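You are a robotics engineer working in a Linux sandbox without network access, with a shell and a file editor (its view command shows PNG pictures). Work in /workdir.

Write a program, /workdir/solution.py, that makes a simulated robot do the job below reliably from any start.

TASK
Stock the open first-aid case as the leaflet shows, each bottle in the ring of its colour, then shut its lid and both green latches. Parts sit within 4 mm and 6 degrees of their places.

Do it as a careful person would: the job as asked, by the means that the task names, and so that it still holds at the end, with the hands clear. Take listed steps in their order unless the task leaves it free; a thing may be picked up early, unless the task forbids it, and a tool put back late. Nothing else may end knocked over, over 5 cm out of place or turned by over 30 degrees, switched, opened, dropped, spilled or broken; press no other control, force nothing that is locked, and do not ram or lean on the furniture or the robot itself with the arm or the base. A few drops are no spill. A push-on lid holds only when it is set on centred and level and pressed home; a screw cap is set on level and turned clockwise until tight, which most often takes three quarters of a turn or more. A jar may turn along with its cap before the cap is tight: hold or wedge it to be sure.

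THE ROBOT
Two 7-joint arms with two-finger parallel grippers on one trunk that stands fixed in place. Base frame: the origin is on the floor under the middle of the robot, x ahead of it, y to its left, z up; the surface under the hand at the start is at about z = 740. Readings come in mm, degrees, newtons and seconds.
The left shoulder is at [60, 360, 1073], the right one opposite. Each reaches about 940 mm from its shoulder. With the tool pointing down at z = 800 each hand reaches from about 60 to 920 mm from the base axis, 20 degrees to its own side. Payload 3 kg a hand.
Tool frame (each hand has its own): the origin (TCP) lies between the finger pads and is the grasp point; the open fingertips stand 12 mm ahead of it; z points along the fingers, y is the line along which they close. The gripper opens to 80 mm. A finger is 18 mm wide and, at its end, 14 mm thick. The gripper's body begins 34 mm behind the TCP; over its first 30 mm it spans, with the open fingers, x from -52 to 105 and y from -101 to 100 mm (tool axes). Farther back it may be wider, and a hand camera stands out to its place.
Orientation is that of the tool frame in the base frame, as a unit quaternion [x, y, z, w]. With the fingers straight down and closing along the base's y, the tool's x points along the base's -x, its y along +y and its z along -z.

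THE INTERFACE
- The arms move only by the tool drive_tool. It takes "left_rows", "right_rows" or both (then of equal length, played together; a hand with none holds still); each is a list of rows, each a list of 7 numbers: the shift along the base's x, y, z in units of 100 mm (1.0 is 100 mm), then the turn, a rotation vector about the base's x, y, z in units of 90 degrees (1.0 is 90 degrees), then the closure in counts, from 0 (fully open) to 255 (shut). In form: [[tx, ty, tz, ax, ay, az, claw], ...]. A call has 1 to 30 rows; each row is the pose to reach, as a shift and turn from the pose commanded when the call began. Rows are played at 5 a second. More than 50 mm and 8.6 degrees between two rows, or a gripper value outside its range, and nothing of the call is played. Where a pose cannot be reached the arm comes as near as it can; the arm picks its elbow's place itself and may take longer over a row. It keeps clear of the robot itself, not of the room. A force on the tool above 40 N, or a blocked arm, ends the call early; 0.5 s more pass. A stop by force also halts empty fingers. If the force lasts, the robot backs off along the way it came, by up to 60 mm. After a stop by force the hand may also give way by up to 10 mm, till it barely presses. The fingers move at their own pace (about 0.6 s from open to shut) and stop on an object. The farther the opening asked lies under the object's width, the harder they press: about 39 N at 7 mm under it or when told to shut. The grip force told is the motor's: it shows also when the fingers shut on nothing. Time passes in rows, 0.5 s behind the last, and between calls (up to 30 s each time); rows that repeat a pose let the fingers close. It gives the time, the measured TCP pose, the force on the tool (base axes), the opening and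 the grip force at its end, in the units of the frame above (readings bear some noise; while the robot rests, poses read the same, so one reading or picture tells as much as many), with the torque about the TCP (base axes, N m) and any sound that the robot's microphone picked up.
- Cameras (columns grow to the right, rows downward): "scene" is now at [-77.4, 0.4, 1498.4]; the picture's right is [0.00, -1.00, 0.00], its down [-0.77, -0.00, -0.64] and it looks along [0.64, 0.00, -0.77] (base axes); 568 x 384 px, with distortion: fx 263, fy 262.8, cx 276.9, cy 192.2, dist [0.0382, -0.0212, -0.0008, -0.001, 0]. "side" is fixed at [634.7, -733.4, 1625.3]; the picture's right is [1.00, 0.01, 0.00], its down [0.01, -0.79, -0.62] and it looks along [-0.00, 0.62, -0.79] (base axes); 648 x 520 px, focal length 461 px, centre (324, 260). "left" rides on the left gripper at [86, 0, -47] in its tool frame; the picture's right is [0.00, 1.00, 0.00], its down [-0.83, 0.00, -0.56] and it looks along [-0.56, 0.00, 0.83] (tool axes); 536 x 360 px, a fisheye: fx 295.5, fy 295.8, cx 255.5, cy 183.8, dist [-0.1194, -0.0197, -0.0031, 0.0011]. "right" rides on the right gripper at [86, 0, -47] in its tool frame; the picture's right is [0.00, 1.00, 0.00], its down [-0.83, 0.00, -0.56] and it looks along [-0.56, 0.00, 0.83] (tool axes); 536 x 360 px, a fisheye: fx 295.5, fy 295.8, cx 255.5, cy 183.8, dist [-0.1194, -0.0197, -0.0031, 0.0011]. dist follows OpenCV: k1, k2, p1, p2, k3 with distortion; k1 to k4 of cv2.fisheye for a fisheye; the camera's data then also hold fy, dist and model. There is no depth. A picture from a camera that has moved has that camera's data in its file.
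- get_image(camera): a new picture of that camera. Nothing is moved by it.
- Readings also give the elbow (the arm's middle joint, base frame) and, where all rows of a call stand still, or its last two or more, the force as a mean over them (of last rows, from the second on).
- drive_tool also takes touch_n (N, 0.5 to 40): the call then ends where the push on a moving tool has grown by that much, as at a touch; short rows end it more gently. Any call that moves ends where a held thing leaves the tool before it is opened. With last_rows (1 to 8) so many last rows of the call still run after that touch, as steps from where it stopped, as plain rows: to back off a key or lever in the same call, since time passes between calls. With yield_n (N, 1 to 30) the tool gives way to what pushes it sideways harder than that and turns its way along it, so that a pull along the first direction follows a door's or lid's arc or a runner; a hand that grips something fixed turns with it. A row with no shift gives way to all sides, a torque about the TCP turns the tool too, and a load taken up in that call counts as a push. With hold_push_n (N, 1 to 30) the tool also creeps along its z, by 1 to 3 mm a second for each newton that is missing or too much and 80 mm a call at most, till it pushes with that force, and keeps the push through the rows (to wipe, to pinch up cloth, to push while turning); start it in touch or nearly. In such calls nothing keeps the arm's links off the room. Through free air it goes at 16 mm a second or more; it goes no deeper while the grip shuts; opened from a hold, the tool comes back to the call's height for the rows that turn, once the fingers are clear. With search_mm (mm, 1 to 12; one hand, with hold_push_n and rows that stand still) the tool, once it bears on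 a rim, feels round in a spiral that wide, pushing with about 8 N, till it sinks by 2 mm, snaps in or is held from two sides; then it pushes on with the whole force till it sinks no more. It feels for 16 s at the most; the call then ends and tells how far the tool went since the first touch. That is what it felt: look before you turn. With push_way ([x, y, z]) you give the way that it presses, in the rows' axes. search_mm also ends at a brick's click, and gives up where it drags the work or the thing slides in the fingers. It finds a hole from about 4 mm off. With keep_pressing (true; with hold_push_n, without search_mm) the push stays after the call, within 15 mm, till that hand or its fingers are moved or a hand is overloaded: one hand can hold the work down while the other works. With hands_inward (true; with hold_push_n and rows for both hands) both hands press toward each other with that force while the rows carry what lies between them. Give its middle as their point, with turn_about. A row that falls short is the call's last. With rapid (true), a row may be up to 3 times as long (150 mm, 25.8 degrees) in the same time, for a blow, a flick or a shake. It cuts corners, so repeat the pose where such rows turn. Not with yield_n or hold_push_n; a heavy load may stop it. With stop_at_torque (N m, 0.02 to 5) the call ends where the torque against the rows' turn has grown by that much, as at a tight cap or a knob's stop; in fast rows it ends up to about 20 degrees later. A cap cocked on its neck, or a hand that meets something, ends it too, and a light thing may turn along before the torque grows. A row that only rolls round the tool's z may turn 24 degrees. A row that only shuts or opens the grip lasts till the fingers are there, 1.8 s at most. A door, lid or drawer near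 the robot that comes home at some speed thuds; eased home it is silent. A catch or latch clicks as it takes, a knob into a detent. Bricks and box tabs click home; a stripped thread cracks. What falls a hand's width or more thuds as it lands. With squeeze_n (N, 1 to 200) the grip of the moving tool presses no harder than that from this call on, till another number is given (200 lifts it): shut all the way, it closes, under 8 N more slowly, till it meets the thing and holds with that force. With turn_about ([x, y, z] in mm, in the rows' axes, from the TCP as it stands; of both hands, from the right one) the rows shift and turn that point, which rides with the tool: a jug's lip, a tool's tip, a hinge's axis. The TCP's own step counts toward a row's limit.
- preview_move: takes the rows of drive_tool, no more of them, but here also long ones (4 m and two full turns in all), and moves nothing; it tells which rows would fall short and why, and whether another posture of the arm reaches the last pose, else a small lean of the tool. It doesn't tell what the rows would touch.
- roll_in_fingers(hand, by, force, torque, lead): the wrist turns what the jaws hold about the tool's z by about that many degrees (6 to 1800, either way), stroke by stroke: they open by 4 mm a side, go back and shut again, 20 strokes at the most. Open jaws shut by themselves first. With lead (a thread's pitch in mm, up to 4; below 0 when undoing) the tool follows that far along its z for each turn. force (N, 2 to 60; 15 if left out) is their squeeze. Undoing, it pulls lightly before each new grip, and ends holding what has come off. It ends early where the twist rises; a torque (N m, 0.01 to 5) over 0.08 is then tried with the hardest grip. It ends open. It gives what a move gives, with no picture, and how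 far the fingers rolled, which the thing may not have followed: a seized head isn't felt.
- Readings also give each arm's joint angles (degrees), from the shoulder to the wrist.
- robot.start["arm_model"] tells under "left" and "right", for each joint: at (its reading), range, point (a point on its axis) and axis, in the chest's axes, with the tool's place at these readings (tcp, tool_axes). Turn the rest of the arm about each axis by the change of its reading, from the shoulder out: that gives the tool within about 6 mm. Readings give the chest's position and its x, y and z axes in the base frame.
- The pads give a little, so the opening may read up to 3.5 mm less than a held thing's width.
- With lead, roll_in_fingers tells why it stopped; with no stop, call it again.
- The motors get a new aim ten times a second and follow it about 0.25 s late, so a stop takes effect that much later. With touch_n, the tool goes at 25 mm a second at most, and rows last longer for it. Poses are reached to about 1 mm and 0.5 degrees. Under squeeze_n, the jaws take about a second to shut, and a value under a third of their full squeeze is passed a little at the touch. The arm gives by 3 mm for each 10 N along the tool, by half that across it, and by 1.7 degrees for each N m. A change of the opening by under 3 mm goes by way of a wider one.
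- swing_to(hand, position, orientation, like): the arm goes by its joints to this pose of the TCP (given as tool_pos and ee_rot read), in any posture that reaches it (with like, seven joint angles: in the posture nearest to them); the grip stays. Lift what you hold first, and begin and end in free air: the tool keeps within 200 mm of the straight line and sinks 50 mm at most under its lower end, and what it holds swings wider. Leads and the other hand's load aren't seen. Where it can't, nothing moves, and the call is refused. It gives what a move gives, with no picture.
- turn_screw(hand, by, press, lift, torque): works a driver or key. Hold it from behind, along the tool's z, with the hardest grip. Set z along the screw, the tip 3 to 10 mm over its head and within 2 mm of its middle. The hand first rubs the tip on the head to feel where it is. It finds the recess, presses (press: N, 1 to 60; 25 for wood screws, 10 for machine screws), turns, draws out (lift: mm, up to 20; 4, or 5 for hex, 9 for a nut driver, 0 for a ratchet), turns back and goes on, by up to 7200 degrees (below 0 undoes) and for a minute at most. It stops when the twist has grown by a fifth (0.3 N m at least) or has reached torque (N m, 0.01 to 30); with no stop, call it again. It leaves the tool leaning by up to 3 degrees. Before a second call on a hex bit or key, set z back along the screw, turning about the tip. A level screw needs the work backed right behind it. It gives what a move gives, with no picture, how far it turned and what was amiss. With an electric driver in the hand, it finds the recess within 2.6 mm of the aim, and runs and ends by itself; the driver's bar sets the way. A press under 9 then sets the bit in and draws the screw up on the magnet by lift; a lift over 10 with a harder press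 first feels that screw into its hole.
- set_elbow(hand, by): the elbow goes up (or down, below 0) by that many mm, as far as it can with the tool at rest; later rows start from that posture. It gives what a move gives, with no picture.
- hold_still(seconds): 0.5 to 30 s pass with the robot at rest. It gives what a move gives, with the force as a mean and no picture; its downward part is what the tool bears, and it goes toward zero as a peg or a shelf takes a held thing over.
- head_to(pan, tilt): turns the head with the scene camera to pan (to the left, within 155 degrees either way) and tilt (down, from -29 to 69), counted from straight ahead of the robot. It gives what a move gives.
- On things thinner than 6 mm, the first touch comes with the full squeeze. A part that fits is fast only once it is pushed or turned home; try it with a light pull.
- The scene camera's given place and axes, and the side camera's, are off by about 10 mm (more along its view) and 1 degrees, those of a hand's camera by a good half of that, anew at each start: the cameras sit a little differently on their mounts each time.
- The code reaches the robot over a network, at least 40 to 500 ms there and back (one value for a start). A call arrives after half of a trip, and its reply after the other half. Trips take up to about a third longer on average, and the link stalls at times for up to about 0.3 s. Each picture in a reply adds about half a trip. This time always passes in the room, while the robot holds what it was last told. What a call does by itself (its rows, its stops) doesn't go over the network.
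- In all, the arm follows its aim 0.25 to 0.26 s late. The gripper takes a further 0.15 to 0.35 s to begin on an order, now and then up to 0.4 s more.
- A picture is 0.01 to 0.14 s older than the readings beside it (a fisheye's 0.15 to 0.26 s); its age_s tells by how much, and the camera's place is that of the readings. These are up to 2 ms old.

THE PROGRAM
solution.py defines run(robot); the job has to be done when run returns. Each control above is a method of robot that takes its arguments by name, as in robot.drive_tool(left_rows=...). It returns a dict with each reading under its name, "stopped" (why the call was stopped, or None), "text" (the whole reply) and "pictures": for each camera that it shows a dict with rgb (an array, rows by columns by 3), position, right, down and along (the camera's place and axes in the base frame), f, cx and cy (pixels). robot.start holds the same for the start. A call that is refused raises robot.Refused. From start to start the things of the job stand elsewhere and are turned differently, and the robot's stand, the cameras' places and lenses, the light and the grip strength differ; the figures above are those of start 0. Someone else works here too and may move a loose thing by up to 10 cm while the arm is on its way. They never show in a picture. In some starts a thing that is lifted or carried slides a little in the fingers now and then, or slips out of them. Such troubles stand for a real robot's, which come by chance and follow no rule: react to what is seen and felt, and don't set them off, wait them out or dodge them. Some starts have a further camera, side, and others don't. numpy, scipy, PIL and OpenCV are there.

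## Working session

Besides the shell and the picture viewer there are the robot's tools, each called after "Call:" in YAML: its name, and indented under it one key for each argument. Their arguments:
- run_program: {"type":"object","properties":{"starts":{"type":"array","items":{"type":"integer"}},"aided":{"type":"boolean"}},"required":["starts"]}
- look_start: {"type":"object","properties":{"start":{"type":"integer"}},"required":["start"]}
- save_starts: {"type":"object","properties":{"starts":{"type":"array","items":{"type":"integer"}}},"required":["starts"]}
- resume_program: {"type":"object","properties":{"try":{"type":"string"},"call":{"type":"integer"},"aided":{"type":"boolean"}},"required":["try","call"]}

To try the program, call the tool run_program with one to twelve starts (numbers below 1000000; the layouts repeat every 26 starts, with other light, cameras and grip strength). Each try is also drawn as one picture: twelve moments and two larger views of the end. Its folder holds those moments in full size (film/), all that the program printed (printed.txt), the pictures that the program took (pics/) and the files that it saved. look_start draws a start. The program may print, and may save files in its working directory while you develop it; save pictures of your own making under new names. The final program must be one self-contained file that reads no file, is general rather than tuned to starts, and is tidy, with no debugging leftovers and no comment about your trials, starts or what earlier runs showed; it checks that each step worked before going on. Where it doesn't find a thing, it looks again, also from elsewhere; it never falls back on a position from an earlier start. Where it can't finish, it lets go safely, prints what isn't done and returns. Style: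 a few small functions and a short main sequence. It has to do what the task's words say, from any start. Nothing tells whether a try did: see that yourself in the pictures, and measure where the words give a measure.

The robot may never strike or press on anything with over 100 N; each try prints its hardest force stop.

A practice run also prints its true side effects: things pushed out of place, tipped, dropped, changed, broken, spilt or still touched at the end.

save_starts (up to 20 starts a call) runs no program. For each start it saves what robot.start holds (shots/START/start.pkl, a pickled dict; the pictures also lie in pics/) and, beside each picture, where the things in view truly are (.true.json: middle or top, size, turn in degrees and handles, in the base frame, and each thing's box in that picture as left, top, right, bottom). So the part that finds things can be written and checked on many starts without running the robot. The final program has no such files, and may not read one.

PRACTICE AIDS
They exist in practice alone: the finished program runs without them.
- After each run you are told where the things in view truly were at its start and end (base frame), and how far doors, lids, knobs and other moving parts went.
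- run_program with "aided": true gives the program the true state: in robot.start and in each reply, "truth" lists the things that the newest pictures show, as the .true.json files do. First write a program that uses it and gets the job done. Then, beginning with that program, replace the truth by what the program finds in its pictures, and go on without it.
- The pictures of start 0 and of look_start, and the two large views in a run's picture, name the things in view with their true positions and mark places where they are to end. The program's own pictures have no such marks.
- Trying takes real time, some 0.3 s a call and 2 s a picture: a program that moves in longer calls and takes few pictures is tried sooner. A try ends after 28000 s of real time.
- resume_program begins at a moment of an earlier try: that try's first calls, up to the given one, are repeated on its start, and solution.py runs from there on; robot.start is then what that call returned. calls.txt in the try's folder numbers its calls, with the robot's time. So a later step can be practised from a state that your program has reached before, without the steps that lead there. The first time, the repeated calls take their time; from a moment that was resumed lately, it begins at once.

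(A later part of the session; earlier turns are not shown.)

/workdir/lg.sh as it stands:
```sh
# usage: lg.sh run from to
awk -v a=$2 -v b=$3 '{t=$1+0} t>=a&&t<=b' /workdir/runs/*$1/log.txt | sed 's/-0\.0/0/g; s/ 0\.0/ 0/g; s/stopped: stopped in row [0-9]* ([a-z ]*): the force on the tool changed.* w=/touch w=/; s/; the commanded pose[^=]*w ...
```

```bash
cd /workdir && cat src/j_*.py src/k_*.py src/l_*.py src/m_*.py
```

```text
# ---------------------------------------------------------------- handling one item

IN_HAND = np.array([5, 0.5, 5, 0.7, 6, 1])
STEADY = np.array([0.5, 0.3, 0.05, 0.2, 0.2, 0.3])
LOOSE = np.array([5, 5, 5, 5, 5, 4.0])


def flat_freedom(part):
    upright = part.round and abs(part.pose[2, 2]) > 0.5
    return FLAT * [1, 1, 1, 1, 1, 0.001 if upright else 1]


def spot(world, part, views, enough=0.2):
    """Measures anew a part that rests on something. Tells whether it is still about where it was."""
    before, others = part.pose, world.solids(part)
    score = track(part, views, others, flat_freedom(part)) * agreement(part, views, others)
    log("spot", part, views, score, step_to(before, part.pose))
    if score < enough:
        part.pose = before
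    return score >= enough


def in_sight(world, part, view):
    """Whether a picture should show a good deal of a part."""
    return len(view.edges(part, world.solids(part) + [world.lid])[0]) > min(0.15 * len(part.shape.rims), 60)


def watch_table(world, view, *but):
    """Marks as lost the items on the table that a picture should show and doesn't."""
    for item in world.items:
        if not item.lost and item.base is None and item not in but and norm(view.eye - item.middle) < 350:
            if in_sight(world, item, view):
                score = agreement(item, [view], world.solids(item) + [world.lid])
                if score < 0.3:
                    log("watch", item, [view], score)
                item.lost = score < 0.05


def watch_hosts(world, item, views):
    """Measures anew what an item is to go into."""
    for host in dict.fromkeys([world.case, item.host]):
        if any(in_sight(world, host, view) for view in views) and not spot(world, host, views):
            world.case.lost = True
            raise Trouble(f"the {host.name} is not where it was")


def slid_pose(world, arm, views):
    """Where the pictures show the held item if it has slid in the fingers, else None."""
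    item, others, axes = arm.held, world.solids(arm.held), arm.pose[:3, :3]
    steady, slid = (Part(item.name, item.shape, item.pose) for _ in range(2))
    shares = refine(steady, views, others, STEADY, axes, ()), track(slid, views, others, IN_HAND, axes)
    far = norm(slid.skin - item.skin, axis=1).max()
    log("load", item, views, *shares, far, step_to(item.offset, inv(arm.pose) @ slid.pose))
    return slid.pose if far > 2 and shares[1] > shares[0] + 0.08 else None


def holds(arm, item):
    return abs(arm.width + 1 - item.width) < min(4, item.width * 0.6)


def come_to(world, arm, part, grip, approach):
    """Brings the tool to a grip on a part, looking at the part on the way in."""
    travel(world.space(arm), approach.postures[0])
    planned = part.centred
    for step in approach.shifts:
        arm.move(shift(*step) @ part.pose @ grip, pace=5, rest=1, touch_n=5)
        view = arm.look()
        part.lost = not spot(world, part, [view])
        watch_table(world, view, part)
        if part.lost or norm(step_to(planned, part.centred)) > 7:
            raise Trouble(f"the {part.name} is not where it was")
    arm.move(part.pose @ grip, pace=3, rest=2, touch_n=4)


def pick_up(world, arm, item, grip, approach):
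    arm.jaws(pick_opening(item.width))
    come_to(world, arm, item, approach.twin @ grip, approach)
    arm.jaws(0)
    log("grip", item, [], arm.width, step_to(arm.pose, arm.aim))
    if not holds(arm, item):
        arm.jaws(pick_opening(item.width))
        item.lost = True
        raise Trouble(f"the fingers missed the {item.name}")
    arm.held, item.base, item.offset = item, arm, inv(grip)
    first, *rest = [shift(*step) @ arm.aim for step in approach.shifts[::-1]]
    arm.move(first, pace=4)
    arm.move(*rest, pace=10)


def entry_height(space, item, goal):
    """How far above a pose an item that is lowered first comes close to anything."""
    near = space.points[space.tree.query_ball_point(moved(goal, item.shape.middle), norm(item.shape.size) / 2 + 70)]
    return next((height for height in range(90, 0, -2)
                 if item.shape.distance(moved(inv(shift(z=height) @ goal), near)).min() < 2.5), 0)


PROBES = [(0, 0), (0, 0)] + [turn(z=yaw)[:2, 0] * far for far, by in ((0.9, 90), (1.8, 60)) for yaw in range(0, 360, by)]


def second_opinion(world, arm):
    """A picture of what an arm holds, taken by the other arm; none if that finds no place for it."""
    item, helper = arm.held, arm.other
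    toward = np.degrees(np.arctan2(*(item.middle - helper.chain.shoulder)[1::-1]))
    poses = [helper.looking(item.middle, toward + aside, dip, distance)
             for distance, dip, aside in product((280, 340, 400), (45, 35), (0, -25, 25, -50, 50))]
    clear = [pose for pose in poses if not world.lid.hides((pose @ helper.mount)[:3, 3], item.middle[None])[0]]
    try:
        go_to(world.space(helper), clear + poses)
    except Trouble:
        return []
    return [helper.look()]


def watch_load(world, arm, in_doubt=False):
    """Measures how the held item sits in the fingers, from two sides if in doubt. Gives the pictures."""
    views = [arm.look()]
    if not holds(arm, arm.held):
        raise Trouble(f"the {arm.held.name} has slipped out")
    if in_doubt or slid_pose(world, arm, views) is not None:
        views += second_opinion(world, arm)
        pose = slid_pose(world, arm, views)
        if pose is not None:
            arm.held.pose = pose
    return views


def insert(world, arm, berth):
    """Lowers the held item into its host. Where it meets a rim, it is lifted and tried again a little aside."""
    item = arm.held

    def over(height, aside=(0, 0)):
        return shift(*aside, height) @ item.host.pose @ berth @ inv(item.offset)

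    watch_hosts(world, item, watch_load(world, arm))
    entry = entry_height(world.space(arm), item, item.host.pose @ berth)
    for attempt, aside in enumerate(PROBES):
        release = release_height(world.space(arm), item, over(0))
        if not release:
            raise Trouble(f"the fingers have no room to let the {item.name} go")
        arm.move(over(max(entry, release[0]) + 4, aside), pace=5, rest=2, touch_n=8)
        watch_hosts(world, item, watch_load(world, arm, attempt > 0))
        arm.move(over(max(entry, release[0]) + 1, aside), pace=1, rest=3)
        stopped = arm.drive(over(release[0] or -1, aside), pace=2, rest=1, touch_n=4 + attempt / 2)
        left = (arm.pose - over(release[0]))[2, 3]
        log("down", item, [], attempt, entry, release[0], left, arm.force, bool(stopped))
        if not holds(arm, item):
            raise Trouble(f"the {item.name} has slipped out")
        if left < 3.5:
            return
        arm.move(shift(z=6) @ arm.pose, pace=2)
    raise Trouble(f"the {item.name} does not go in")


def let_go(world, arm):
    """Opens the fingers as far as there is room, and lifts them clear."""
    item, space = arm.held, world.space(arm)
    item.put_on(None)
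    arm.held = None
    arm.jaws(item.width + next((more for more in (14, 8) if space.with_hand(item.width + more).hand_room(arm.pose) > 1.5), RELEASE + 2))
    arm.move(shift(z=30) @ arm.aim, pace=4)


def inspect(world, item, views):
    """Measures an item that should rest in its host. It is lost if it is not about there."""
    others, before = world.solids(item), item.pose
    level = track(item, views, others, flat_freedom(item)), item.pose
    share = track(item, views, others, LOOSE)
    log("insp", item, views, level[0], step_to(inv(item.host.pose) @ before, inv(item.host.pose) @ level[1])[[0, 1, 5]], share, item.miss(), agreement(item, views, others))
    if share < level[0] + 0.15:
        share, item.pose = level
    item.lost = share < 0.2 or agreement(item, views, others) < 0.08


def put_in(world, arm, approach):
    """Takes the held item to its seat, and looks at how it sits there."""
    item = arm.held
    travel(world.space(arm), approach.postures[0])
    insert(world, arm, approach.twin)
    let_go(world, arm)
    item.base, item.offset = item.host, approach.twin
    views = [arm.look()]
    arm.move(shift(z=45) @ arm.aim, pace=12)
    views.append(arm.look())
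    watch_hosts(world, item, views)
    inspect(world, item, views)
    if item.seated:
        item.offset = approach.twin


def spare_spots(world, arm, item, taken):
    """Free spots on the table well within an arm's reach, the roomiest and nearest first."""
    spots = table_grid([(280, -480), (800, 480)], cell=25).reshape(-1, 3)
    radius = norm(item.shape.size) / 2
    things = np.vstack([world.space(arm, item).points[::3], *taken])
    rooms = cKDTree(things[:, :2]).query(spots[:, :2])[0] - radius
    reaches = norm((spots - arm.chain.shoulder)[:, :2], axis=1)
    costs = norm(spots - item.middle, axis=1) / 8 - np.minimum(rooms, 60)
    fit = (rooms > 5) & (reaches > 330) & (reaches < 700) & world.on_table(spots, radius + 40)
    return spots[fit][np.argsort(costs[fit])]


def set_aside(world, arm, taken=()):
    """Sets the held item down on a free spot of the table, off some points that are taken."""
    item, space = arm.held, world.space(arm)
    for place in spare_spots(world, arm, item, taken)[:12]:
        frame, grip = shift(*place), inv(item.offset)
        rolls = sorted(item.twins, key=lambda twin: abs((item.lies[0] @ twin @ grip)[2, 1]) + (item.lies[0] @ twin @ grip)[2, 2])
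        approach = plan_place(space, item, grip, frame, [twin @ item.lies[0] @ rolls[0] for twin in ROUND])
        if approach:
            travel(space, approach.postures[0])
            watch_load(world, arm)
            pose = frame @ approach.twin @ inv(item.offset)
            arm.move(shift(z=12) @ pose, pace=12)
            arm.drive(shift(z=-1) @ pose, pace=1.5, touch_n=3)
            let_go(world, arm)
            item.pose = frame @ approach.twin
            return
    raise Trouble(f"there is no free spot for the {item.name}")


def slide_case(world, goal, arm, approach):
    """Pinches the case's front wall and slides it over the table."""
    arm.jaws(WALL_OPENING)
    come_to(world, arm, world.case, approach.twin, approach)
    arm.jaws(0)
    world.case.put_on(arm)
    stopped = arm.drive(*[pose @ approach.twin for pose in slide_path(world.case.pose, goal)], pace=5, rest=2, touch_n=25)
    world.case.put_on(None)
    log("slid", world.case, [], arm.force, arm.width, stopped)
    arm.jaws(WALL_OPENING)
    arm.move(shift(z=90) @ arm.aim, pace=8)
    world.case.lost = not spot(world, world.case, [arm.look()])


def drag(world, arm, item, step):
    """Presses the shut fingertips on a pack and draws it along by a step. Tells whether there was a way to."""
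    def shifted(pose):
        return nudged(item.centred, step) @ inv(item.centred) @ pose

    space = world.space(arm, item).with_hand(0)
    grips = [shift(z=item.shape.size[2] + 15) @ twin @ downward() for twin in ROUND]
    rooms = [min(space.hand_room(item.pose @ grip), space.hand_room(shifted(item.pose @ grip))) for grip in grips]
    options = [(tightness(room), item.pose @ grip, grip) for room, grip in zip(rooms, grips) if room > 3.5]
    approach = best_approach(space, space, options, lambda _: [(0, [UP * 60])], HOPELESS)
    if approach:
        arm.jaws(0)
        come_to(world, arm, item, approach.twin, approach)
        arm.drive(shift(z=-6) @ arm.aim, pace=0.7, touch_n=3)
        stopped = arm.drive(shifted(shift(z=-2) @ arm.pose), pace=max(norm(step) / 15, 1), rest=2)
        log("drag", item, [], step, arm.force, stopped)
        item.nudge(step)
        arm.move(shift(z=50) @ arm.aim, pace=8)
        item.lost = not spot(world, item, [arm.look()])
    return bool(approach)


# ---------------------------------------------------------------- stocking the case

def seek_case(world):
    """Finds the case again, from new sides each time."""
    case, aside = world.case, (0, 35, -35)[world.case.searches % 3]
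    views = [view for arm in world.arms if not arm.held for view in looks_at(world, arm, [
        (case.middle, (yaw + aside) * arm.mirror, 64, 560) for yaw in (-30, 30, 90)])]
    case.searches += 1
    score = find_case(world, views) if views else 0
    log("seek", case, views, score)
    case.lost = score < 0.25 or not spot(world, case, views, 0.1)


def seek(world, items):
    """Looks for lost items: first where they last were, then all over the table; from new sides each time."""
    for item in [item for item in items if item.offset is not None]:
        middle = np.r_[item.middle[:2], TABLE]
        arm = world.arms_for(middle)[0]
        toward = np.degrees(np.arctan2(*(middle - arm.chain.shoulder)[1::-1])) + 20 * (item.searches % 3)
        views = looks_at(world, arm, [(middle, toward + aside, dip, 360) for aside, dip in ((-60, 65), (0, 80), (60, 65))])
        find_items(world, ColourMap(views, middle[:2] + [[-200], [200]], [world.case]), [item], False, 0.25)
        log("seek", item, views, item.lost, item.middle - middle)
    if any(item.lost for item in items):
        aside = (40, -40, 0)[items[0].searches % 3]
        views = [view for arm in world.arms for view in looks_at(world, arm, table_sights(arm, aside))]
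        colours = ColourMap(views, WORKTOP, [world.case, world.lid])
        if world.rack.offset is None:
            find_rack(world, colours, 0.25)
        find_items(world, colours, [item for item in items if item.lost], False, 0.15)
        log("seek", items[0], views, [item.name for item in items if item.lost])
    for item in items:
        item.searches = (item.searches + 1) * item.lost


def fetch(world, items, direct):
    """Picks up the first of some items that there is a way to. Tells whether there was one."""
    for rank, item in product((0, 1), items):
        arm = world.arms_for(item.middle)[rank]
        plan = plan_fetch(world.space(arm, item), item, direct, 45)
        if plan:
            log("plan", item, [], arm.side, direct, plan[1].cost, plan[0][:3, 3])
            park(world, arm.other)
            pick_up(world, arm, item, *plan)
            return True
    return False


def make_way(world, items):
    """Slides the case out of the way to one of some items, or sets aside a thing that keeps it from that."""
    plan = plan_way(world, items)
    if plan:
        in_the_way, goal, arm, approach = plan
        log("way", items[0], [], [item.name for item in in_the_way], step_to(world.case.pose, goal))
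        if not in_the_way:
            park(world, arm.other)
            slide_case(world, goal, arm, approach)
        elif fetch(world, in_the_way, False):
            own = moved(inv(world.case.pose), np.vstack([world.case.skin, world.lid.skin])[::20])
            set_aside(world, world.carrier(), [moved(pose, own) for pose in slide_path(world.case.pose, goal)])
    return bool(plan)


def shove(world, items):
    """Draws a pack that lies in the case onto its seat, or one on the table toward the case."""
    for item, rank in product([item for item in items if item.shape in (CARTON, WIPES)], (0, 1)):
        if item.base is None:
            step = np.r_[unit((world.case.middle - item.middle)[:2]) * 45, 0, 0, 0, 0]
        else:
            step = min((step_to(item.pose, item.host.pose @ item.seat @ twin) for twin in item.twins), key=norm) * [1, 1, 0, 0, 0, 1]
        arm = world.arms_for(item.middle)[rank]
        park(world, arm.other)
        if drag(world, arm, item, step):
            return True
    return False


def deliver(world, arm, waiting):
    """Puts the held item in if its turn has come and the grip suits, and else sets it aside."""
    item = arm.held
    park(world, arm.other)
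    approach = item in waiting and plan_place(world.space(arm), item, inv(item.offset), item.host.pose, item.berths)
    if approach:
        put_in(world, arm, approach)
    else:
        set_aside(world, arm)


def get_at(world, items):
    """Does the simplest thing that brings one of some items nearer to its seat. Tells whether there was any."""
    return (shove(world, [item for item in items if item.base]) or fetch(world, items, True) or fetch(world, items, False)
            or shove(world, items) or make_way(world, items))


def advance(world, waiting):
    """Takes one step toward stocking some waiting items."""
    lost = [item for item in world.items if item.lost]
    if world.carrier():
        deliver(world, world.carrier(), waiting)
    elif any(item.searches == 0 for item in lost) or not get_at(world, [item for item in waiting if not item.lost]):
        seek(world, lost)
        if not lost or all(item.lost for item in waiting):
            raise Trouble(f"the {waiting[0].name} cannot be found or got at")


# ---------------------------------------------------------------- shutting the case

LATCH_WIDTH = 45
FINGERTIP_PATH = [(-17, 45), (-19, -5), (-17, -17), (-9, -23), (-2, -24), (-22, -15), (-25, 50)]


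def leaning(best_lean, yaws):
    """Costs and turns of the tool in the case's frame, with the fingers leaning toward the hinge; cheapest first."""
    return sorted([(abs(lean - best_lean) / 8 + abs(yaw) / 8, downward(yaw - 90, -lean) @ twin)
                   for lean, yaw, twin in product(range(0, 61, 5), yaws, TWO_WAYS)], key=lambda option: option[0])


def look_at_case(world):
    """Measures the case, its lid and its latches anew from the front. Gives the pictures."""
    front = moved(world.case.pose, (0, -60, 90))
    views = [view for arm in world.arms for view in looks_at(world, arm, [(front, yaw_of(world.case.pose) + 90 + 40 * arm.mirror, 62, 380)])]
    world.case.lost = not spot(world, world.case, views, 0.1)
    if world.case.lost:
        raise Trouble("the case is not where it was")
    log("lid", world.case, views, find_lid(world, views), world.lid_angle, world.latch_angles)
    find_lid(world, views)
    return views


def pinch_pose(world, index, lid_angle, hand):
    """Where the tool holds a latch by its sides as the lid comes down; the latch turns outward meanwhile."""
    latch_angle = np.interp(lid_angle, (0, world.lid_angle), (115, world.latch_angles[index]))
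    latch = HINGE @ turn(x=-lid_angle) @ shift(80 * SIDES[index]) @ LATCH_PIVOT @ turn(x=-latch_angle)
    return world.case.pose @ shift(*moved(latch, (0, 0, -25))) @ hand @ shift(z=-3)


def plan_lid(world, arm):
    angles, spaces = np.linspace(world.lid_angle, 0, 8), []
    for lid_angle in angles:
        with world.supposing(world.case.pose, lid_angle):
            spaces.append(world.space(arm, *world.latches).with_hand(pick_opening(LATCH_WIDTH)))
    return plan_stroke(spaces, [(cost, [pinch_pose(world, index, lid_angle, hand) for lid_angle in angles], (index, hand))
                                for cost, hand in leaning(15, [0]) for index in (0, 1)])


def lower_lid(world):
    """Takes the lid by a latch and eases it down."""
    arm, approach = min(((arm, plan_lid(world, arm)) for arm in world.arms), key=lambda plan: plan[1].cost)
    if not approach:
        raise Trouble("the lid cannot be got at")
    index, hand = approach.twin
    park(world, arm.other)
    arm.jaws(pick_opening(LATCH_WIDTH))
    travel(world.space(arm), approach.postures[0])
    view = arm.look()
    spot(world, world.case, [view])
    if agreement(world.latches[index], [view], []) < 0.1:
        raise Trouble("the latch is not where it was")
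    poses = [pinch_pose(world, index, lid_angle, hand) for lid_angle in np.arange(-2, world.lid_angle, 3)[::-1]]
    arm.move(pinch_pose(world, index, world.lid_angle, hand), pace=5, rest=2, touch_n=4)
    arm.jaws(0, squeeze=6)
    log("pinch", world.case, [view], arm.side, approach.cost, arm.width, agreement(world.latches[index], [view], []))
    if abs(arm.width - LATCH_WIDTH) < 4 and not arm.drive(*poses[:-4], pace=6, touch_n=15):
        arm.drive(*poses[-4:], pace=1.5, touch_n=4)
    log("home", world.case, [], moved(inv(world.case.pose), arm.pose[:3, 3]), arm.force, arm.width)
    arm.jaws(pick_opening(LATCH_WIDTH))
    arm.move(shift(z=60) @ arm.aim, pace=8)
    find_lid(world, [arm.look()])


def fingertip_poses(world, index, hand):
    """The tool poses that take the fingertips' leading edge round a latch's pivot, and away again."""
    pivot = world.case.pose @ HINGE @ shift(80 * SIDES[index]) @ LATCH_PIVOT
    corners = moved(hand, list(product((-9, 9), (-14, 14), [12])))
    _, ahead, above = corners[corners[:, 1].argmax()]
    return [pivot @ shift(0, y - ahead, z - above) @ hand for y, z in FINGERTIP_PATH]


def plan_latch(world, arm, index):
    space = world.space(arm, world.latches[index]).with_hand(0)
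    return plan_stroke([space] * len(FINGERTIP_PATH), [(cost, fingertip_poses(world, index, hand), hand)
                                                        for cost, hand in leaning(28, (0, 20, -20, 40, -40))])


def shut_latch(world, index):
    """Folds a latch down with the fingertips till it snaps over its catch."""
    arm, approach = min(((arm, plan_latch(world, arm, index)) for arm in world.arms), key=lambda plan: plan[1].cost)
    if not approach:
        raise Trouble("a latch cannot be got at")
    park(world, arm.other)
    travel(world.space(arm), approach.postures[0])
    arm.jaws(0)
    poses = fingertip_poses(world, index, approach.twin)
    arm.move(poses[0], pace=5, touch_n=5)
    stopped = arm.drive(*poses[1:-2], pace=3, rest=2, touch_n=7)
    log("latch", world.case, [], arm.side, approach.cost, arm.clicks, bool(stopped), step_to(arm.pose, poses[-3]), arm.force)
    arm.move(*poses[-2:], pace=8)


# ---------------------------------------------------------------- the job

def regroup(world):
    """After trouble: notes what has left the fingers, lifts the hands a little and looks round."""
    for arm in world.arms:
        if arm.held and not holds(arm, arm.held):
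            arm.held.put_on(None)
            arm.held.lost, arm.held = True, None
        if arm.pose[2, 3] < TABLE + 200:
            ways = lifts(world.space(arm), arm.posture)
            arm.drive(arm.chain.tool(ways[1][1][-1]) if ways[1:] else shift(z=25) @ arm.pose, pace=5, touch_n=10)
            watch_table(world, arm.look())


def undone(world):
    """What is still to do, in words."""
    return ([f"the {item.name} is not in its place" for item in world.items if not item.seated]
            + ["the lid is not shut"] * (world.lid_angle > 2)
            + [f"the {side} latch is not shut" for side, by in zip(("left", "right"), world.latch_angles) if by > 10])


def take_step(world):
    """Does the next thing: stocking in the leaflet's order, then the lid, then the latches."""
    waiting = next(filter(None, ([item for item in step if not item.seated] for step in world.steps)), None)
    if world.case.lost:
        seek_case(world)
    elif waiting:
        advance(world, waiting)
        if all(item.seated for item in world.items):
            look_at_case(world)
    else:
        if world.lid_angle > 2:
            lower_lid(world)
        else:
            shut_latch(world, np.argmax(world.latch_angles))
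        look_at_case(world)


def work(world):
    """Takes step after step till all is done, or too many have been needed."""
    troubles = 0
    for _ in range(120):
        if not undone(world) or troubles > 25:
            break
        try:
            take_step(world)
        except Trouble as trouble:
            log("TROUBLE", world.case, [], str(trouble))
            troubles += 1
            regroup(world)


def withdraw(world):
    """Sets down what is still held, and takes both hands away."""
    for arm in sorted(world.arms, key=lambda arm: bool(arm.held)):
        if arm.held:
            set_aside(world, arm)
        park(world, arm)


def run(robot):
    world = World(robot)
    log("world", world, [])
    try:
        take_stock(world, meet_the_case(world))
        log("stock", world.case, [], [item.name for item in world.items if item.lost], world.lid_angle)
        work(world)
        withdraw(world)
    except Trouble as trouble:
        print("Stopped:", trouble)
    print("Not done: " + "; ".join(undone(world)) if undone(world) else "The case is stocked and latched.")
```

```bash
cd /workdir && cat z_dev.py dev.py rp.py fitm.py && ls runs && ls runs/019_start8 && ls runs/019_start8/pics | head -5 && cat feas.py
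```

```text
import pickle,time,traceback
np.set_printoptions(suppress=True,precision=1,linewidth=200)
DEV=dict(rec=[],t=0,truth={},bad=0,lines=[])
def fmt(a):
    if isinstance(a,np.ndarray): return '['+' '.join(f'{x:.1f}' for x in a)+']'
    return f'{a:.2f}' if isinstance(a,(float,np.floating)) else str(a)
def log(tag,part,views,*a):
    if tag=='world': DEV['w']=part;return
    w=DEV['w'];e=''
    if DEV['truth'] and tag in('spot','insp','over','down','load') and part.offset is not None:
        ws=part.name.split();c=[t for t in DEV['truth'] if all(x in t['name'] for x in ws)]
        m=moved(part.pose,(0,2.5,40)) if part.name=='case' else part.middle
        if c and tag not in('over','down'): e=' err'+fmt(min((m-t['centre'] for t in c),key=norm))
    line=f"{DEV['t']:.0f}s #{len(DEV['rec'])} {tag} {part.name} "+' '.join(map(fmt,a))+e;DEV['lines'].append(line)
    parts=[w.case,w.rack,w.lid,*w.latches,*w.items]
    DEV['rec'].append(dict(line=line,tag=tag,idx=parts.index(part) if part in parts else None,views=[v.meta for v in views],poses=[None if p.offset is None else p.pose for p in parts] if w.case.offset is not None else None,
        lost=[p.lost for p in parts],bases=[parts.index(p.base) if p.base in parts else getattr(p.base,'side',None) for p in parts],arms=[(x.posture,x.pose,x.width,x.mount,x.white) for x in w.arms],truth=DEV['truth'],lid=(w.lid_angle,w.latch_angles)))
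    if tag.isupper(): print(line[:150])
    if tag in('TROUBLE','seek'):
        DEV['bad']+=1
        if DEV['bad']>MAXBAD: raise RuntimeError('dev stop')
MAXBAD=7
_note=Arm.note
def note(self,reply):
    DEV['t']=reply['time_s']
    for l in reply['text'].splitlines():
        if l.startswith('heard'): DEV['lines'].append(f"{DEV['t']:.0f}s {l}")
    if reply['stopped']: DEV['lines'].append(f"{DEV['t']:.0f}s stopped: {reply['stopped']} w={reply[self.side+'_gripper_width']} at {reply[self.side+'_tool_pos']}")
    return _note(self,reply)
Arm.note=note
def look(self):
    self.note(self.robot.hold_still(seconds=0.5));r=self.robot.get_image(camera=self.side);DEV['truth']=r.get('truth') or {}
    p=r['pictures'][self.side];view=View(p,self);view.meta=dict(pic=p,side=self.side,pose=self.pose,width=self.width,other=(self.other.pose,self.other.width),t=DEV['t']);self.pose=view.tool
    DEV.setdefault('views',[]).append(view.meta);return view
Arm.look=look
_run=run
def run(robot):
    t0=time.time();c0=time.process_time()
    try: _run(robot)
    except Exception: print("".join(l for l in traceback.format_exc().splitlines(True) if "^^" not in l)[-450:])
    w=DEV['w'];print('END',round(DEV['t']),'real',round(time.time()-t0),'cpu',round(time.process_time()-c0),'open:',[i.name for i in w.items if not i.seated][:3])
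    open('log.txt','w').write('\n'.join(DEV['lines'])+'\n');pickle.dump(dict(rec=DEV['rec'],views=DEV.get('views'),furniture=w.furniture,worktop=w.worktop,start={k:v for k,v in robot.start.items() if k!='pictures'}),open('rec.pkl','wb'))
import os;os.environ["OMP_NUM_THREADS"]=os.environ["OPENBLAS_NUM_THREADS"]="1"
import sys,time,types
from util import *
np.set_printoptions(suppress=True,precision=2,linewidth=200)
for f in sorted(glob.glob('/workdir/src/*.py')): exec(compile(open(f).read(),f,'exec'))
class FakeArm:
    def __init__(s,side): s.side=side;s.mount=CAMERA.copy();s.width=80;s.wood=None;s.other=types.SimpleNamespace(pose=shift(0,0,5000),width=80)
def views_of(S,arms=None):
    P=pickle.load(open(f'/workdir/data/{S}.pkl','rb'));arms=arms or {h:FakeArm(h) for h in('left','right')};V=[]
    for c in P:
        if c['side'] in arms:
            A=arms[c['side']];A.pose=c['tool'];A.other.pose=shift(0,0,5000);v=View(c,A);v.tag=c['tag'];V.append(v)
    return V,arms
def tpose(t):
    T=shift(*t['centre'][:2],t['foot_top_z'][0])@turn(z=t['yaw'])
    if 'case' in t['name']: T=T@shift(y=-2.5)
    if 'gauze' in t['name']: T=shift(*t['centre'])@turn(z=t['yaw'])@turn(x=90)
    return T
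def draw(v,parts,k=2,others=None,crop=False,gain=1.3):
    im=np.clip(up(v.rgb,k)*gain,0,255).astype(np.uint8);U=[]
    for p in parts:
        u=v.project(moved(p.pose,v.edges(p,[o for o in (others or parts) if o is not p])[0]));U.append(u)
        for q in u: cv2.circle(im,tuple(np.round((q+.5)*k-.5).astype(int)),0 if k<3 else 1,(255,0,0),-1)
    if crop:
        u=np.vstack(U)
        if not len(u): return im[:10,:10]
        lo=np.maximum(u.min(0)*k-20,0).astype(int);hi=(u.max(0)*k+20).astype(int);im=im[lo[1]:hi[1],lo[0]:hi[0]]
    return im[::-1,::-1].copy()
SH={'first-aid case':CASE,'low divider':Shape(block('green',0,0,(0,42),79,1.5)),'tall divider':Shape(block('green',0,0,(0,68),79,1.5)),
 'chest syrup carton':CARTON,'blue wipes pack':WIPES,'spirit bottle':bottle_shape('white',21.5,116),'lotion bottle':bottle_shape('yellow',21.5,98),
 'saline bottle':bottle_shape('blue',16.5,96),'iodine bottle':bottle_shape('brown',16.5,88),'bottle carrier':CARRIER,'sleeved gauze bandage':GAUZE,
 'pink strapping roll':roll_shape('pink'),'blue strapping roll':roll_shape('blue')}
def true_parts(S):
    ps=[Part(t['name'],SH[t['name']],tpose(t)) for t in truth(S)];ps.sort(key=lambda p:list(SH).index(p.name));return ps
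def world(S,f='cal2.pkl'):
    cal=pickle.load(open('/workdir/'+f,'rb'))[S];V,arms=views_of(S)
    for h in arms: arms[h].mount=cal[0][h]
    return V,arms,[Part(n,SH[n],T) for n,T in cal[1]]
def avg_ortho(items,plane,val,r1,r2,k=4,title=''):
    cs=[dict(rgb=v.rgb,v=v,T=T) for v,T in items]
    return ortho(cs,lambda c,Q:c['v'].project(moved(c['T'],Q)),(np.eye(3),np.zeros(3)),plane,val,r1,r2,k,title=title)
def close7():
    _,arms,ps=world(7);V=[]
    for c in pickle.load(open('/workdir/runs/006_start7/pics.pkl','rb')):
        if c['side'] in arms: A=arms[c['side']];A.pose=shift(*c['p']);V.append(View(c,A))
    return V,arms,ps
def zoom(v,p,others=(),size=260,marks=True,gain=1.4):
    u=v.project(moved(p.pose,p.shape.rims[:,:3]));c=(u.min(0)+u.max(0))/2;k=size/(np.ptp(u,axis=0).max()*1.25)
    im=cv2.warpAffine(v.rgb,np.array([[k,0,size/2-k*c[0]],[0,k,size/2-k*c[1]]]),(size,size),flags=cv2.INTER_CUBIC);im=(im*gain).clip(0,255).astype(np.uint8)
    if marks:
        for q in v.project(moved(p.pose,v.edges(p,others)[0])): cv2.circle(im,tuple(np.round((q-c)*k+size/2).astype(int)),1,(255,0,0) if 'pink' not in p.name else (0,255,0),-1)
    return im[::-1,::-1].copy()
from dev import *
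class Run:
    def __init__(s,name):
        s.dir=sorted(glob.glob(f'/workdir/runs/*{name}'))[-1];s.d=pickle.load(open(s.dir+'/rec.pkl','rb'));s.rec=s.d['rec']
        s.w=World(types.SimpleNamespace(start=s.d['start']));s.w.furniture=s.d['furniture'];s.w.worktop=s.d['worktop']
        s.parts=[s.w.case,s.w.rack,s.w.lid,*s.w.latches,*s.w.items];s.arms={a.side:a for a in s.w.arms}
    def view(s,m):
        a=s.arms[m['side']];o=a.other;keep=a.pose,a.width,o.pose,o.width;a.pose,a.width=m['pose'],m['width'];o.pose,o.width=m.get('other',(o.pose,o.width));v=View(m['pic'],a);a.pose,a.width,o.pose,o.width=keep;return v
    def at(s,k):
        r=s.rec[k];w=s.w
        for a,(q,T,wd,m,wh) in zip(w.arms,r['arms']): a.posture,a.pose,a.aim,a.width,a.mount,a.white,a.held=q,T,T,wd,m,wh,None
        for p,T,l in zip(s.parts,r['poses'],r['lost']): p.base,p.offset,p.lost=None,T,l
        for p,b in zip(s.parts,r['bases']):
            if b is not None:
                p.put_on(s.arms[b] if isinstance(b,str) else s.parts[b])
                if isinstance(b,str): s.arms[b].held=p
        w.lid_angle,w.latch_angles=r['lid']
        return w,s.parts[r['idx']],[s.view(m) for m in r['views']]
    def moves(s,tol=2.5):
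        last={}
        for r in s.rec:
            for t in r['truth'] or []:
                if 'roll' in t['name'] or 'gauze' in t['name']: continue
                n=t['name'];c=np.array(t['centre'])
                if n in last and norm(c-last[n])>tol and n.split()[-2] not in r['line'] or n in last and 'case' in n and norm(c-last[n])>tol: print('  ',r['line'][:32],'|',n,c-last[n])
                last[n]=c
from rp import *
def cases(name,runs,tags=('spot',)):
    out=[]
    for n in runs:
        R=Run(n)
        for k,r in enumerate(R.rec):
            if r['tag'] in tags and name in r['line']:
                w,p,V=R.at(k)
                if p.base is None and float(r['line'].split('[')[0].split()[-1])>.2: out.append((p.pose,V[:1]))
    return out
def fit(make,x,C,steps,names):
    def score(x):
        s=make(*x);return np.mean([refine(Part('x',s,T),V,[],FLAT*[1,1,1,1,1,.3],scans=()) for T,V in C])
    x=np.array(x,float);best=score(x);print(len(C),best)
    for st in steps:
        for i in range(len(x)):
            for d in (st,-st):
                while True:
                    y=x.copy();y[i]+=d;s=score(y)
                    if s>best+.001: x,best=y,s
                    else: break
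        print(dict(zip(names.split(),x.round(1).tolist())),round(best,3),flush=True)
    return make(*x)
if __name__=='__main__':
  runs=['015_start1','019_start0','019_start1','019_start5','019_start8'];ims=[]
  C=cases('wipes',runs)
  s=fit(lambda a,b,c,d,e,f,g,h,i:Shape(block('blue',0,0,(0,c),a,b,3),block('blue',0,0,(c,h),d,e,i),block('white',0,0,(28.7,28.9),f,g)),(24.5,59.5,21,26,61,20.3,45.3,28,4),C,(1,.4),'bx by lidz lx ly wx wy top corner')
  for T,V in C[:8:2]+C[1:8:2]: p=Part('w',s,T);refine(p,V,[],scans=());ims.append(zoom(V[0],p,[],380,gain=1.8))
  C=cases('gauze',runs)
  for T,V in C[:4]: p=Part('w',GAUZE,T);refine(p,V,[],scans=());ims.append(zoom(V[0],p,[],380,gain=1.8))
  save('v/a.png',tile(ims,4))
002_start1
004_start0
005_start4
006_start7
007_start7
008_start0
009_start1
009_start10
009_start11
009_start12
009_start2
009_start3
009_start4
009_start5
009_start6
009_start7
009_start8
009_start9
010_start13
010_start14
010_start15
010_start16
010_start17
010_start18
010_start19
010_start20
010_start21
010_start22
010_start23
010_start24
011_start25
011_start26
012_start3
013_start3
014_start7
015_start0
015_start1
016_start0
017_start0
018_start0
018_start1
018_start5
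018_start8
019_start0
019_start1
019_start5
019_start8
020_start0
calls.txt
film
film.png
log.txt
pics
printed.txt
rec.pkl
solution.py
000_left.json
000_left.png
000_right.json
000_right.png
000_scene.json
from dev import *
D={**pickle.load(open('deta.pkl','rb')),**pickle.load(open('detb.pkl','rb'))}
def make(S):
    d=D[S];w=World(types.SimpleNamespace(start=start(S)));ps=true_parts(S)
    w.case.pose=ps[0].pose if norm(step_to(ps[0].pose,d['case']))>5 else d['case'];w.set_lid(105,(66,66));w.furniture=d['furniture'];w.worktop=d['worktop'] if d['worktop'].size==4 else np.array([f(table_grid(WORKTOP)[d['worktop']>0,:2],0) for f in (np.min,np.max)]);w.case.lost=False
    if d['rack'] is not None: w.rack.pose=d['rack']
    for it,p in zip(w.items,d['items']):
        if p is None:
            p=[q.pose for q in ps if q.name==it.name]
            if not p: print(S,'no',it.name);continue
            p=p[0]
        it.pose=p;it.lost=False
    for a,m,wh in zip(w.arms,d['mounts'],d['whites']):
        a.mount=m;a.white=wh;T=shift(330,-380*a.mirror,1230)@downward();Q=a.chain.postures(T);a.posture=Q[a.awkwardness(Q).argmin()];a.pose=a.aim=T
    return w
if __name__=='__main__':
  for S in eval(sys.argv[1]):
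    w=make(S);t0=time.time();out=[];ps=true_parts(S)
    if S==2: w.items[0].pose=ps[1].pose;w.rack.pose=shift(*(ps[1].middle+ps[2].middle)[:2]/2,740)@turn(z=yaw_of(ps[1].pose))
    for step in w.steps:
        wait=list(step)
        while wait:
            done=None
            for direct in (True,False):
                for it in wait:
                    for k,a in enumerate(w.arms_for(it.middle)):
                        r=not done and plan_fetch(w.space(a,it),it,direct,45)
                        if r: done=it;out.append(f"{it.name[:3]}:{'' if direct else 'RE'}{a.side[0]}{r[1].cost:.0f}") if r[1].cost>22 or not direct else 0
            if not done:
                t1=time.time();r=plan_way(w,wait)
                if r and sum("SLIDE" in o for o in out)<4: out.append(f"SLIDE({wait[0].name[:3]} {[i.name for i in r[0]]} {r[2].side[0]} {step_to(w.case.pose,r[1])[[0,1,5]].round()} {time.time()-t1:.0f}s)");w.case.pose=r[1];continue
                done=wait[0];out.append(done.name+':XXXX')
            done.base=done.host;done.offset=done.seat;wait.remove(done)
    t1=time.time();out.append('lid '+'/'.join(f'{plan_lid(w,a).cost:.0f}' for a in w.arms));w.set_lid(0,(100,100))
    out.append('latch '+' '.join('/'.join(f'{plan_latch(w,a,i).cost:.0f}' for a in w.arms) for i in(0,1))+f' {time.time()-t1:.0f}s')
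    print(S,round(time.time()-t0),' '.join(out),flush=True)
```

View /workdir/start0/pics/000_side.png

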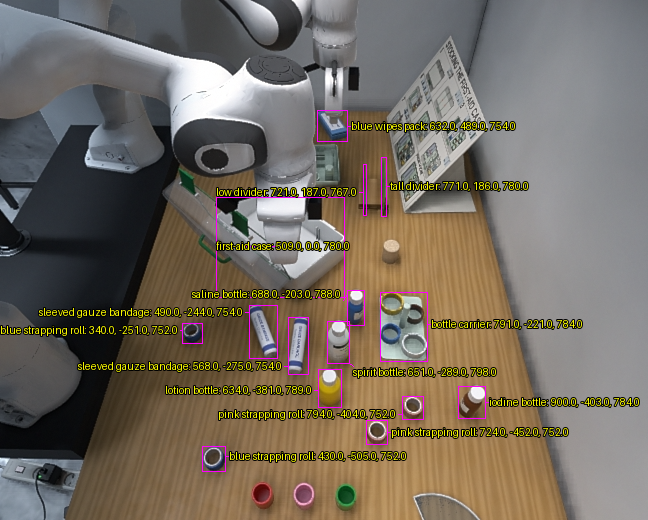

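```bash
cd /workdir && sh lg.sh 019_start8 0 2000 125 | awk 'NR<=40 || NR>=100'
```

```text
75s #0 stock case [] 106.00
75s #1 plan low divider left True 13.77 [25.0 0 40.0]
112s #2 spot low divider 0.71 [-0.7 -1.9 0 0 0 0.1] err[-0.2 -0.9 0]
116s #3 spot low divider 0.83 [-0.1 0.4 0 0 0 0] err[-0.3 -0.5 0]
121s #4 grip low divider 2.30 [0.4 -0.4 0.3 0.1 0.2 0]
132s #5 load low divider 0.39 0.69 1.73 [0.2 -0.7 -0.9 1.2 0.5 0.1] err[-3.4 0.6 10.0]
132s #6 spot case 0.64 [0.2 0.4 0 0 0 0] err[0 0.8 0.2]
136s #7 load low divider 0.40 0.68 2.76 [0.4 -0.7 -1.4 1.2 0.9 0.1] err[-3.7 0 9.5]
140s #8 load low divider 0.33 0.49 11.65 [-5.7 -0.3 5.3 0 -3.5 -0.4] err[-3.8 0.8 9.7]
140s #9 spot case 0.55 [-0.4 0.1 0 0 0 0.1] err[-0.4 0.9 0.2]
147s touch w=2.5 at [483.3, 78.6, 832.8]
147s #10 down low divider 0 72 0 44.62 [-0.1 -0.9 -0.5] True
154s #11 load low divider 0.51 0.79 9.99 [-1.3 -0.6 3.2 1.3 -4.6 0.4] err[1.2 -0.7 4.2]
154s #12 spot case 0.54 [0.0 -0.2 0 0 0 0] err[-0.3 -0.3 0.2]
167s touch w=2.5 at [488.1, 78.9, 790.7]
167s #13 down low divider 1 72 0 1.10 [0.2 0.5 -0.9] True
175s #14 spot case 0.50 [0.1 1.1 0 0 0 0.1] err[-0.3 -0.3 0.2]
175s #15 insp low divider 0.88 [0.2 0.4 -0.1] 0.90 [4.5 1.2] 0.96 err[1.6 -0.2 -3.8]
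175s #16 plan tall divider left True 5.94 [0.0 0 66.0]
186s #17 spot tall divider 0.73 [-0.9 -2.0 0 0 0 0] err[-0.7 -1.3 0]
190s #18 spot tall divider 0.66 [-0.3 0 0 0 0 0] err[-1.0 -1.3 0]
195s #19 grip tall divider 2.40 [-0.3 -0.2 0.4 -0.1 -0.1 0.1]
208s #20 load tall divider 0.73 0.70 3.35 [2.0 -0.1 0.8 0 1.2 0] err[1.9 0.1 -0.1]
208s #21 spot case 0.64 [0.3 -0.3 0 0 0 0] err[0.0 -0.6 0.2]
212s #22 load tall divider 0.75 0.73 5.50 [3.2 -0.1 1.3 0 2.0 0.2] err[0.9 0.2 -0.5]
212s #23 spot case 0.61 [-0.4 0.1 0 0 0 0] err[-0.4 -0.5 0.2]
224s #24 down tall divider 0 72 0 -0.56 [0.3 1.0 -0.1] False
232s #25 spot case 0.48 [-0.7 0.3 0 0 0 0.3] err[-0.1 -0.2 0.2]
232s #26 insp tall divider 0.61 [-0.2 -0.4 -0.1] 0.81 [1.7 1.4] 0.93 err[0.1 0.8 -1.3]
232s #27 plan syrup carton left True 20.05 [0.0 0 41.1]
248s #28 spot syrup carton 0.51 [0 -0.1 0 0 0 -0.3] err[-0.1 0.1 0]
252s #29 spot syrup carton 0.46 [-0.2 -0.3 0 0 0 0.3] err[-0.4 -0.2 0]
257s #30 grip syrup carton 50.70 [-0.2 1.2 -0.5 -0.1 0.1 0.1]
271s #31 load syrup carton 0.26 0.80 2.68 [-1.8 0.1 1.6 -0.2 -0.3 -0.1] err[1.1 -0.1 0.3]
277s #32 load syrup carton 0.49 0.61 2.58 [-1.8 0 1.5 -0.3 -0.3 0.1] err[1.1 -0.1 0.3]
277s #33 spot case 0.54 [0.1 0.5 0 0 0 0] err[0.0 0.3 0.2]
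284s #34 load syrup carton 0.70 0.81 2.56 [-0.9 0.2 -1.0 0.1 -1.0 -0.1] err[-0.7 0.6 -0.5]
288s #35 load syrup carton 0.67 0.71 0.76 [0.3 0.5 0.1 -0.3 0.2 0] err[-0.7 0.7 -0.5]
288s #36 spot case 0.38 [0.1 0 0 0 0 0] err[0.1 0.4 0.2]
291s #37 down syrup carton 0 2 26 -0.65 [-0.4 0.3 -2.2] False
587s #94 spot case 0.38 [0.2 -0.4 0 0 0 -0.1] err[0 -0.4 0.2]
587s #95 spot bottle carrier 0.37 [0.0 0 0 0 0 0] err[0 -0.6 0.2]
594s #96 load saline bottle 0.46 0.70 2.75 [2.3 -0.2 -1.3 0.1 1.0 0] err[-1.9 0.9 -0.5]
598s #97 load saline bottle 0.58 0.68 2.34 [2.1 -0.3 -0.8 0.1 1.4 0] err[-1.9 0.8 -0.5]
598s #98 spot case 0.29 [-0.2 -0.1 0 0 0 0] err[-0.3 -0.6 0.2]
598s #99 spot bottle carrier 0.25 [0.1 0.4 0 0 0 0.2] err[-0.2 -0.3 0.2]
604s touch w=25.1 at [458.1, 250.6, 836.0]
604s #100 down saline bottle 0 18 0 0.69 [-0.2 -1.1 0.1] True
611s #101 spot case 0.41 [0.1 0.2 0 0 0 0.1] err[-0.2 -0.4 0.2]
611s #102 spot bottle carrier 0.33 [0.4 -0.4 0 0 0 -0.2] err[0.2 -0.5 0.2]
611s #103 insp saline bottle 0.48 [0.0 0.6 0] 0.60 [2.0 2.0] 0.72 err[-0.2 0.6 -2.1]
611s #104 plan lotion bottle right True 5.47 [0.0 0 90.0]
625s #105 spot lotion bottle 0.47 [0.1 0.2 0 0 0 0] err[0.2 0.1 0]
629s #106 spot lotion bottle 0.37 [-0.1 -0.3 0 0 0 0] err[0.1 -0.2 0]
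629s #107 watch beige roll 0.14
634s #108 grip lotion bottle 24.60 [-0.1 0.8 0 0.2 -0.2 0]
642s #109 load lotion bottle 0.52 0.68 2.43 [0.7 0.6 -2.0 -0.6 0 0] err[0.1 0.5 0.1]
648s #110 load lotion bottle 0.58 0.65 2.09 [0 0.6 -0.7 -0.6 -1.1 0] err[0.1 0.5 -0.2]
648s #111 spot case 0.47 [0.2 0.1 0 0 0 0] err[0.0 -0.2 0.2]
648s #112 spot bottle carrier 0.36 [-0.3 -0.2 0 0 0 0] err[0.1 -0.5 0.2]
655s #113 load lotion bottle 0.64 0.70 2.91 [0.9 0.4 -2.5 -0.3 -0.3 0] err[0.2 0.7 0.1]
655s #114 spot case 0.38 [-0.1 0.2 0 0 0 0] err[-0.1 -0.1 0.2]
655s #115 spot bottle carrier 0.34 [0 0 0 0 0 0.1] err[-0.1 -0.4 0.2]
660s touch w=24.6 at [534.8, 236.6, 837.7]
660s #116 down lotion bottle 0 18 0 04 [-0.9 -1.0 0.3] True
668s #117 spot case 0.46 [0.0 -0.2 0 0 0 0.1] err[-0.1 -0.3 0.2]
668s #118 spot bottle carrier 0.37 [0.2 -0.1 0 0 0 -0.1] err[0.1 0.3 0.2]
668s #119 insp lotion bottle 0.53 [0.9 0.1 0] 0.57 [0.5 1.7] 0.74 err[0.7 0.4 -0.1]
668s #120 plan spirit bottle right True 6.57 [0.0 0 108.0]
683s #121 spot spirit bottle 0.47 [-0.5 0.2 0 0 0 0] err[0.4 0.7 0]
687s #122 spot spirit bottle 0.35 [0.2 -0.4 0 0 0 0] err[0.7 0.3 0]
692s #123 grip spirit bottle 25.50 [0.3 0 -1.3 0 -0.1 0.1]
701s #124 load spirit bottle 0.66 0.67 1.14 [0.6 -0.6 -0.6 0.4 -0.1 -0.1] err[0.3 -0.2 1.8]
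701s #125 spot case 0.38 [0.3 0.1 0 0 0 -0.1] err[0.2 -0.2 0.2]
701s #126 spot bottle carrier 0.42 [-0.5 -0.3 0 0 0 0] err[0 0.1 0.2]
708s #127 load spirit bottle 0.61 0.72 1.92 [0.5 -0.7 0.8 0.7 0.8 -0.3] err[0.2 -0.1 0.7]
708s #128 spot case 0.33 [0.0 -0.6 0 0 0 -0.2] err[0.2 -0.8 0.2]
708s #129 spot bottle carrier 0.36 [-0.1 0.5 0 0 0 0.2] err[0.1 0 0.2]
714s touch w=25.5 at [427.8, 206.6, 857.5]
714s #130 down spirit bottle 0 18 0 1.82 [-1.0 -0.1 0.2] True
721s #131 spot case 0.36 [-0.2 0.6 0 0 0 0.2] err[0 -0.2 0.2]
721s #132 spot bottle carrier 0.40 [0.7 -0.3 0 0 0 -0.4] err[0.3 -0.6 0.2]
721s #133 insp spirit bottle 0.48 [0.4 -0.6 0] 0.57 [1.8 1.0] 0.48 err[0.4 0.4 -2.0]
721s #134 plan tray left True 6.57 [14.0 0 52.0]
737s #135 spot tray 0.42 [0.1 -0.1 0 0 0 -0.1]
741s #136 spot tray 0.36 [-0.3 0.2 0 0 0 0]
746s #137 grip tray 13.40 [0.4 0.4 -0.2 0.1 0.1 0.1]
760s #138 load tray 0.60 0.60 0.77 [0.2 0.1 -0.4 -0.2 -0.1 0.2]
760s #139 spot case 0.63 [-0.6 0 0 0 0 0] err[-0.6 -0.2 0.2]
766s #140 load tray 0.58 0.61 0.69 [0.2 0.1 -0.4 -0.1 0 0.2]
766s #141 spot case 0.53 [0.2 1.8 0 0 0 -0.2] err[-0.3 1.7 0.2]
772s touch w=13.4 at [464.0, 96.2, 840.2]
772s #142 down tray 0 26 0 2.04 [-0.5 0.7 -0.2] True
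780s #143 spot case 0.59 [-0.2 -1.6 0 0 0 0.2] err[-0.5 0.1 0.2]
780s #144 insp tray 0.46 [0.4 0.6 -0.6] 0.61 [2.2 0.5] 0.80
780s #145 plan gauze bandage right True 14.60 [0.0 5.0 0]
799s #146 spot gauze bandage 00 [-0.1 0.3 0 0 0 -0.1] err[-81.7 -28.1 0]
799s #147 TROUBLE case the gauze bandage is not where it was
818s #148 seek gauze bandage False [82.9 28.4 14.0]
818s #149 plan gauze bandage right True 13.20 [0.0 5.0 0]
829s #150 spot gauze bandage 0.56 [-1.4 0.4 0 0 0 0] err[-0.1 0.4 0]
829s #151 watch pink roll 0.24
833s #152 spot gauze bandage 0.35 [0.2 0 0 0 0 -0.1] err[0.1 0.3 0]
838s #153 grip gauze bandage 26.80 [0.0 0 -0.3 -0.1 -0.1 -0.1]
846s #154 load gauze bandage 0.36 0.47 6.42 [0.7 0 -4.0 0 -2.2 0.1] err[-0.1 0.1 -0.7]
850s #155 load gauze bandage 0.40 0.53 3.66 [1.6 0.1 -1.1 0 1.8 -0.1] err[-0.2 0 -0.7]
850s #156 spot case 0.50 [0.3 0.2 0 0 0 -0.2] err[-0.3 0.3 0.2]
850s #157 spot tray 0.42 [-0.1 1.0 0 0 0 -0.2]
855s #158 load gauze bandage 0.36 0.41 3.96 [0.3 0 -2.0 0 -1.8 0.2] err[1.0 -0.6 0.8]
855s #159 spot case 0.55 [-0.8 -0.5 0 0 0 0.3] err[-1.0 -0.3 0.2]
855s #160 spot tray 0.45 [-0.3 1.6 0 0 0 -0.1]
859s #161 down gauze bandage 0 4 22 -0.28 [-0.1 -1.1 -0.4] False
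867s #162 spot case 0.54 [0.7 0.4 0 0 0 -0.2] err[-0.4 0.1 0.2]
867s #163 spot tray 0.45 [0.0 -1.2 0 0 0 -0.1]
867s #164 insp gauze bandage 0.51 [-2.0 2.9 0.3] 0.60 [4.2 0.4] 0.67 err[-0.3 -0.5 1.2]
867s #165 plan gauze bandage right True 15.49 [0.0 5.0 20.0]
882s #166 spot gauze bandage 0.50 [0.2 0.9 0 0 0 -0.2] err[1.0 1.3 0]
886s #167 spot gauze bandage 0.27 [0.3 0.9 0 0 0 0.1] err[1.3 2.3 0]
891s #168 grip gauze bandage 27.30 [0.4 -0.9 -0.3 0 -0.1 -0.1]
902s #169 load gauze bandage 0.31 0.56 4.43 [2.3 0 -2.8 0 -0.8 0.3] err[-3.3 0.5 0.7]
906s #170 load gauze bandage 0.34 0.52 6.35 [3.6 0 -2.5 0 2.4 -0.4] err[-3.1 0.4 0.5]
906s #171 spot case 0.48 [0.1 -0.2 0 0 0 0] err[-0.2 0 0.2]
906s #172 spot tray 0.34 [1.7 -2.0 0 0 0 0]
906s #173 TROUBLE case the fingers have no room to let the gauze bandage go
919s #174 load gauze bandage 0.41 0.41 0.44 [-0.1 -0.1 0.1 0 -0.1 -0.2] err[1.6 -0.8 1.7]
924s touch w=27.2 at [418.2, -137.7, 760.9]
928s #175 plan gauze bandage right True 15.16 [0.0 5.0 20.0]
939s #176 spot gauze bandage 0.41 [-2.9 1.9 0 0 0 -0.6] err[-0.9 0.9 0]
943s #177 spot gauze bandage 0.35 [-1.0 0 0 0 0 0.3] err[-1.9 0.9 0]
948s #178 grip gauze bandage 26.90 [0.4 0.3 -0.6 0.1 0 0]
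957s #179 load gauze bandage 0.46 0.49 1.63 [0.8 0.1 -0.7 0 0.6 0.4] err[-1.9 -0.2 0.7]
957s #180 spot case 0.60 [-0.1 -0.1 0 0 0 0.1] err[-0.3 -0.1 0.2]
957s #181 spot tray 0.28 [-0.2 0.5 0 0 0 0]
963s #182 load gauze bandage 0.35 0.45 1.75 [0.4 0.1 0.6 0 0.9 0.2] err[-2.1 0.5 0.1]
963s #183 spot case 0.28 [-0.6 -0.6 0 0 0 0.2] err[-0.9 -0.7 0.2]
963s #184 spot tray 0.17 [-0.2 0.8 0 0 0 0]
963s #185 TROUBLE case the tray is not where it was
987s #186 seek case 0.13
994s #187 seek case 0.10
1007s #188 seek case 07
1019s #189 seek case 07
```

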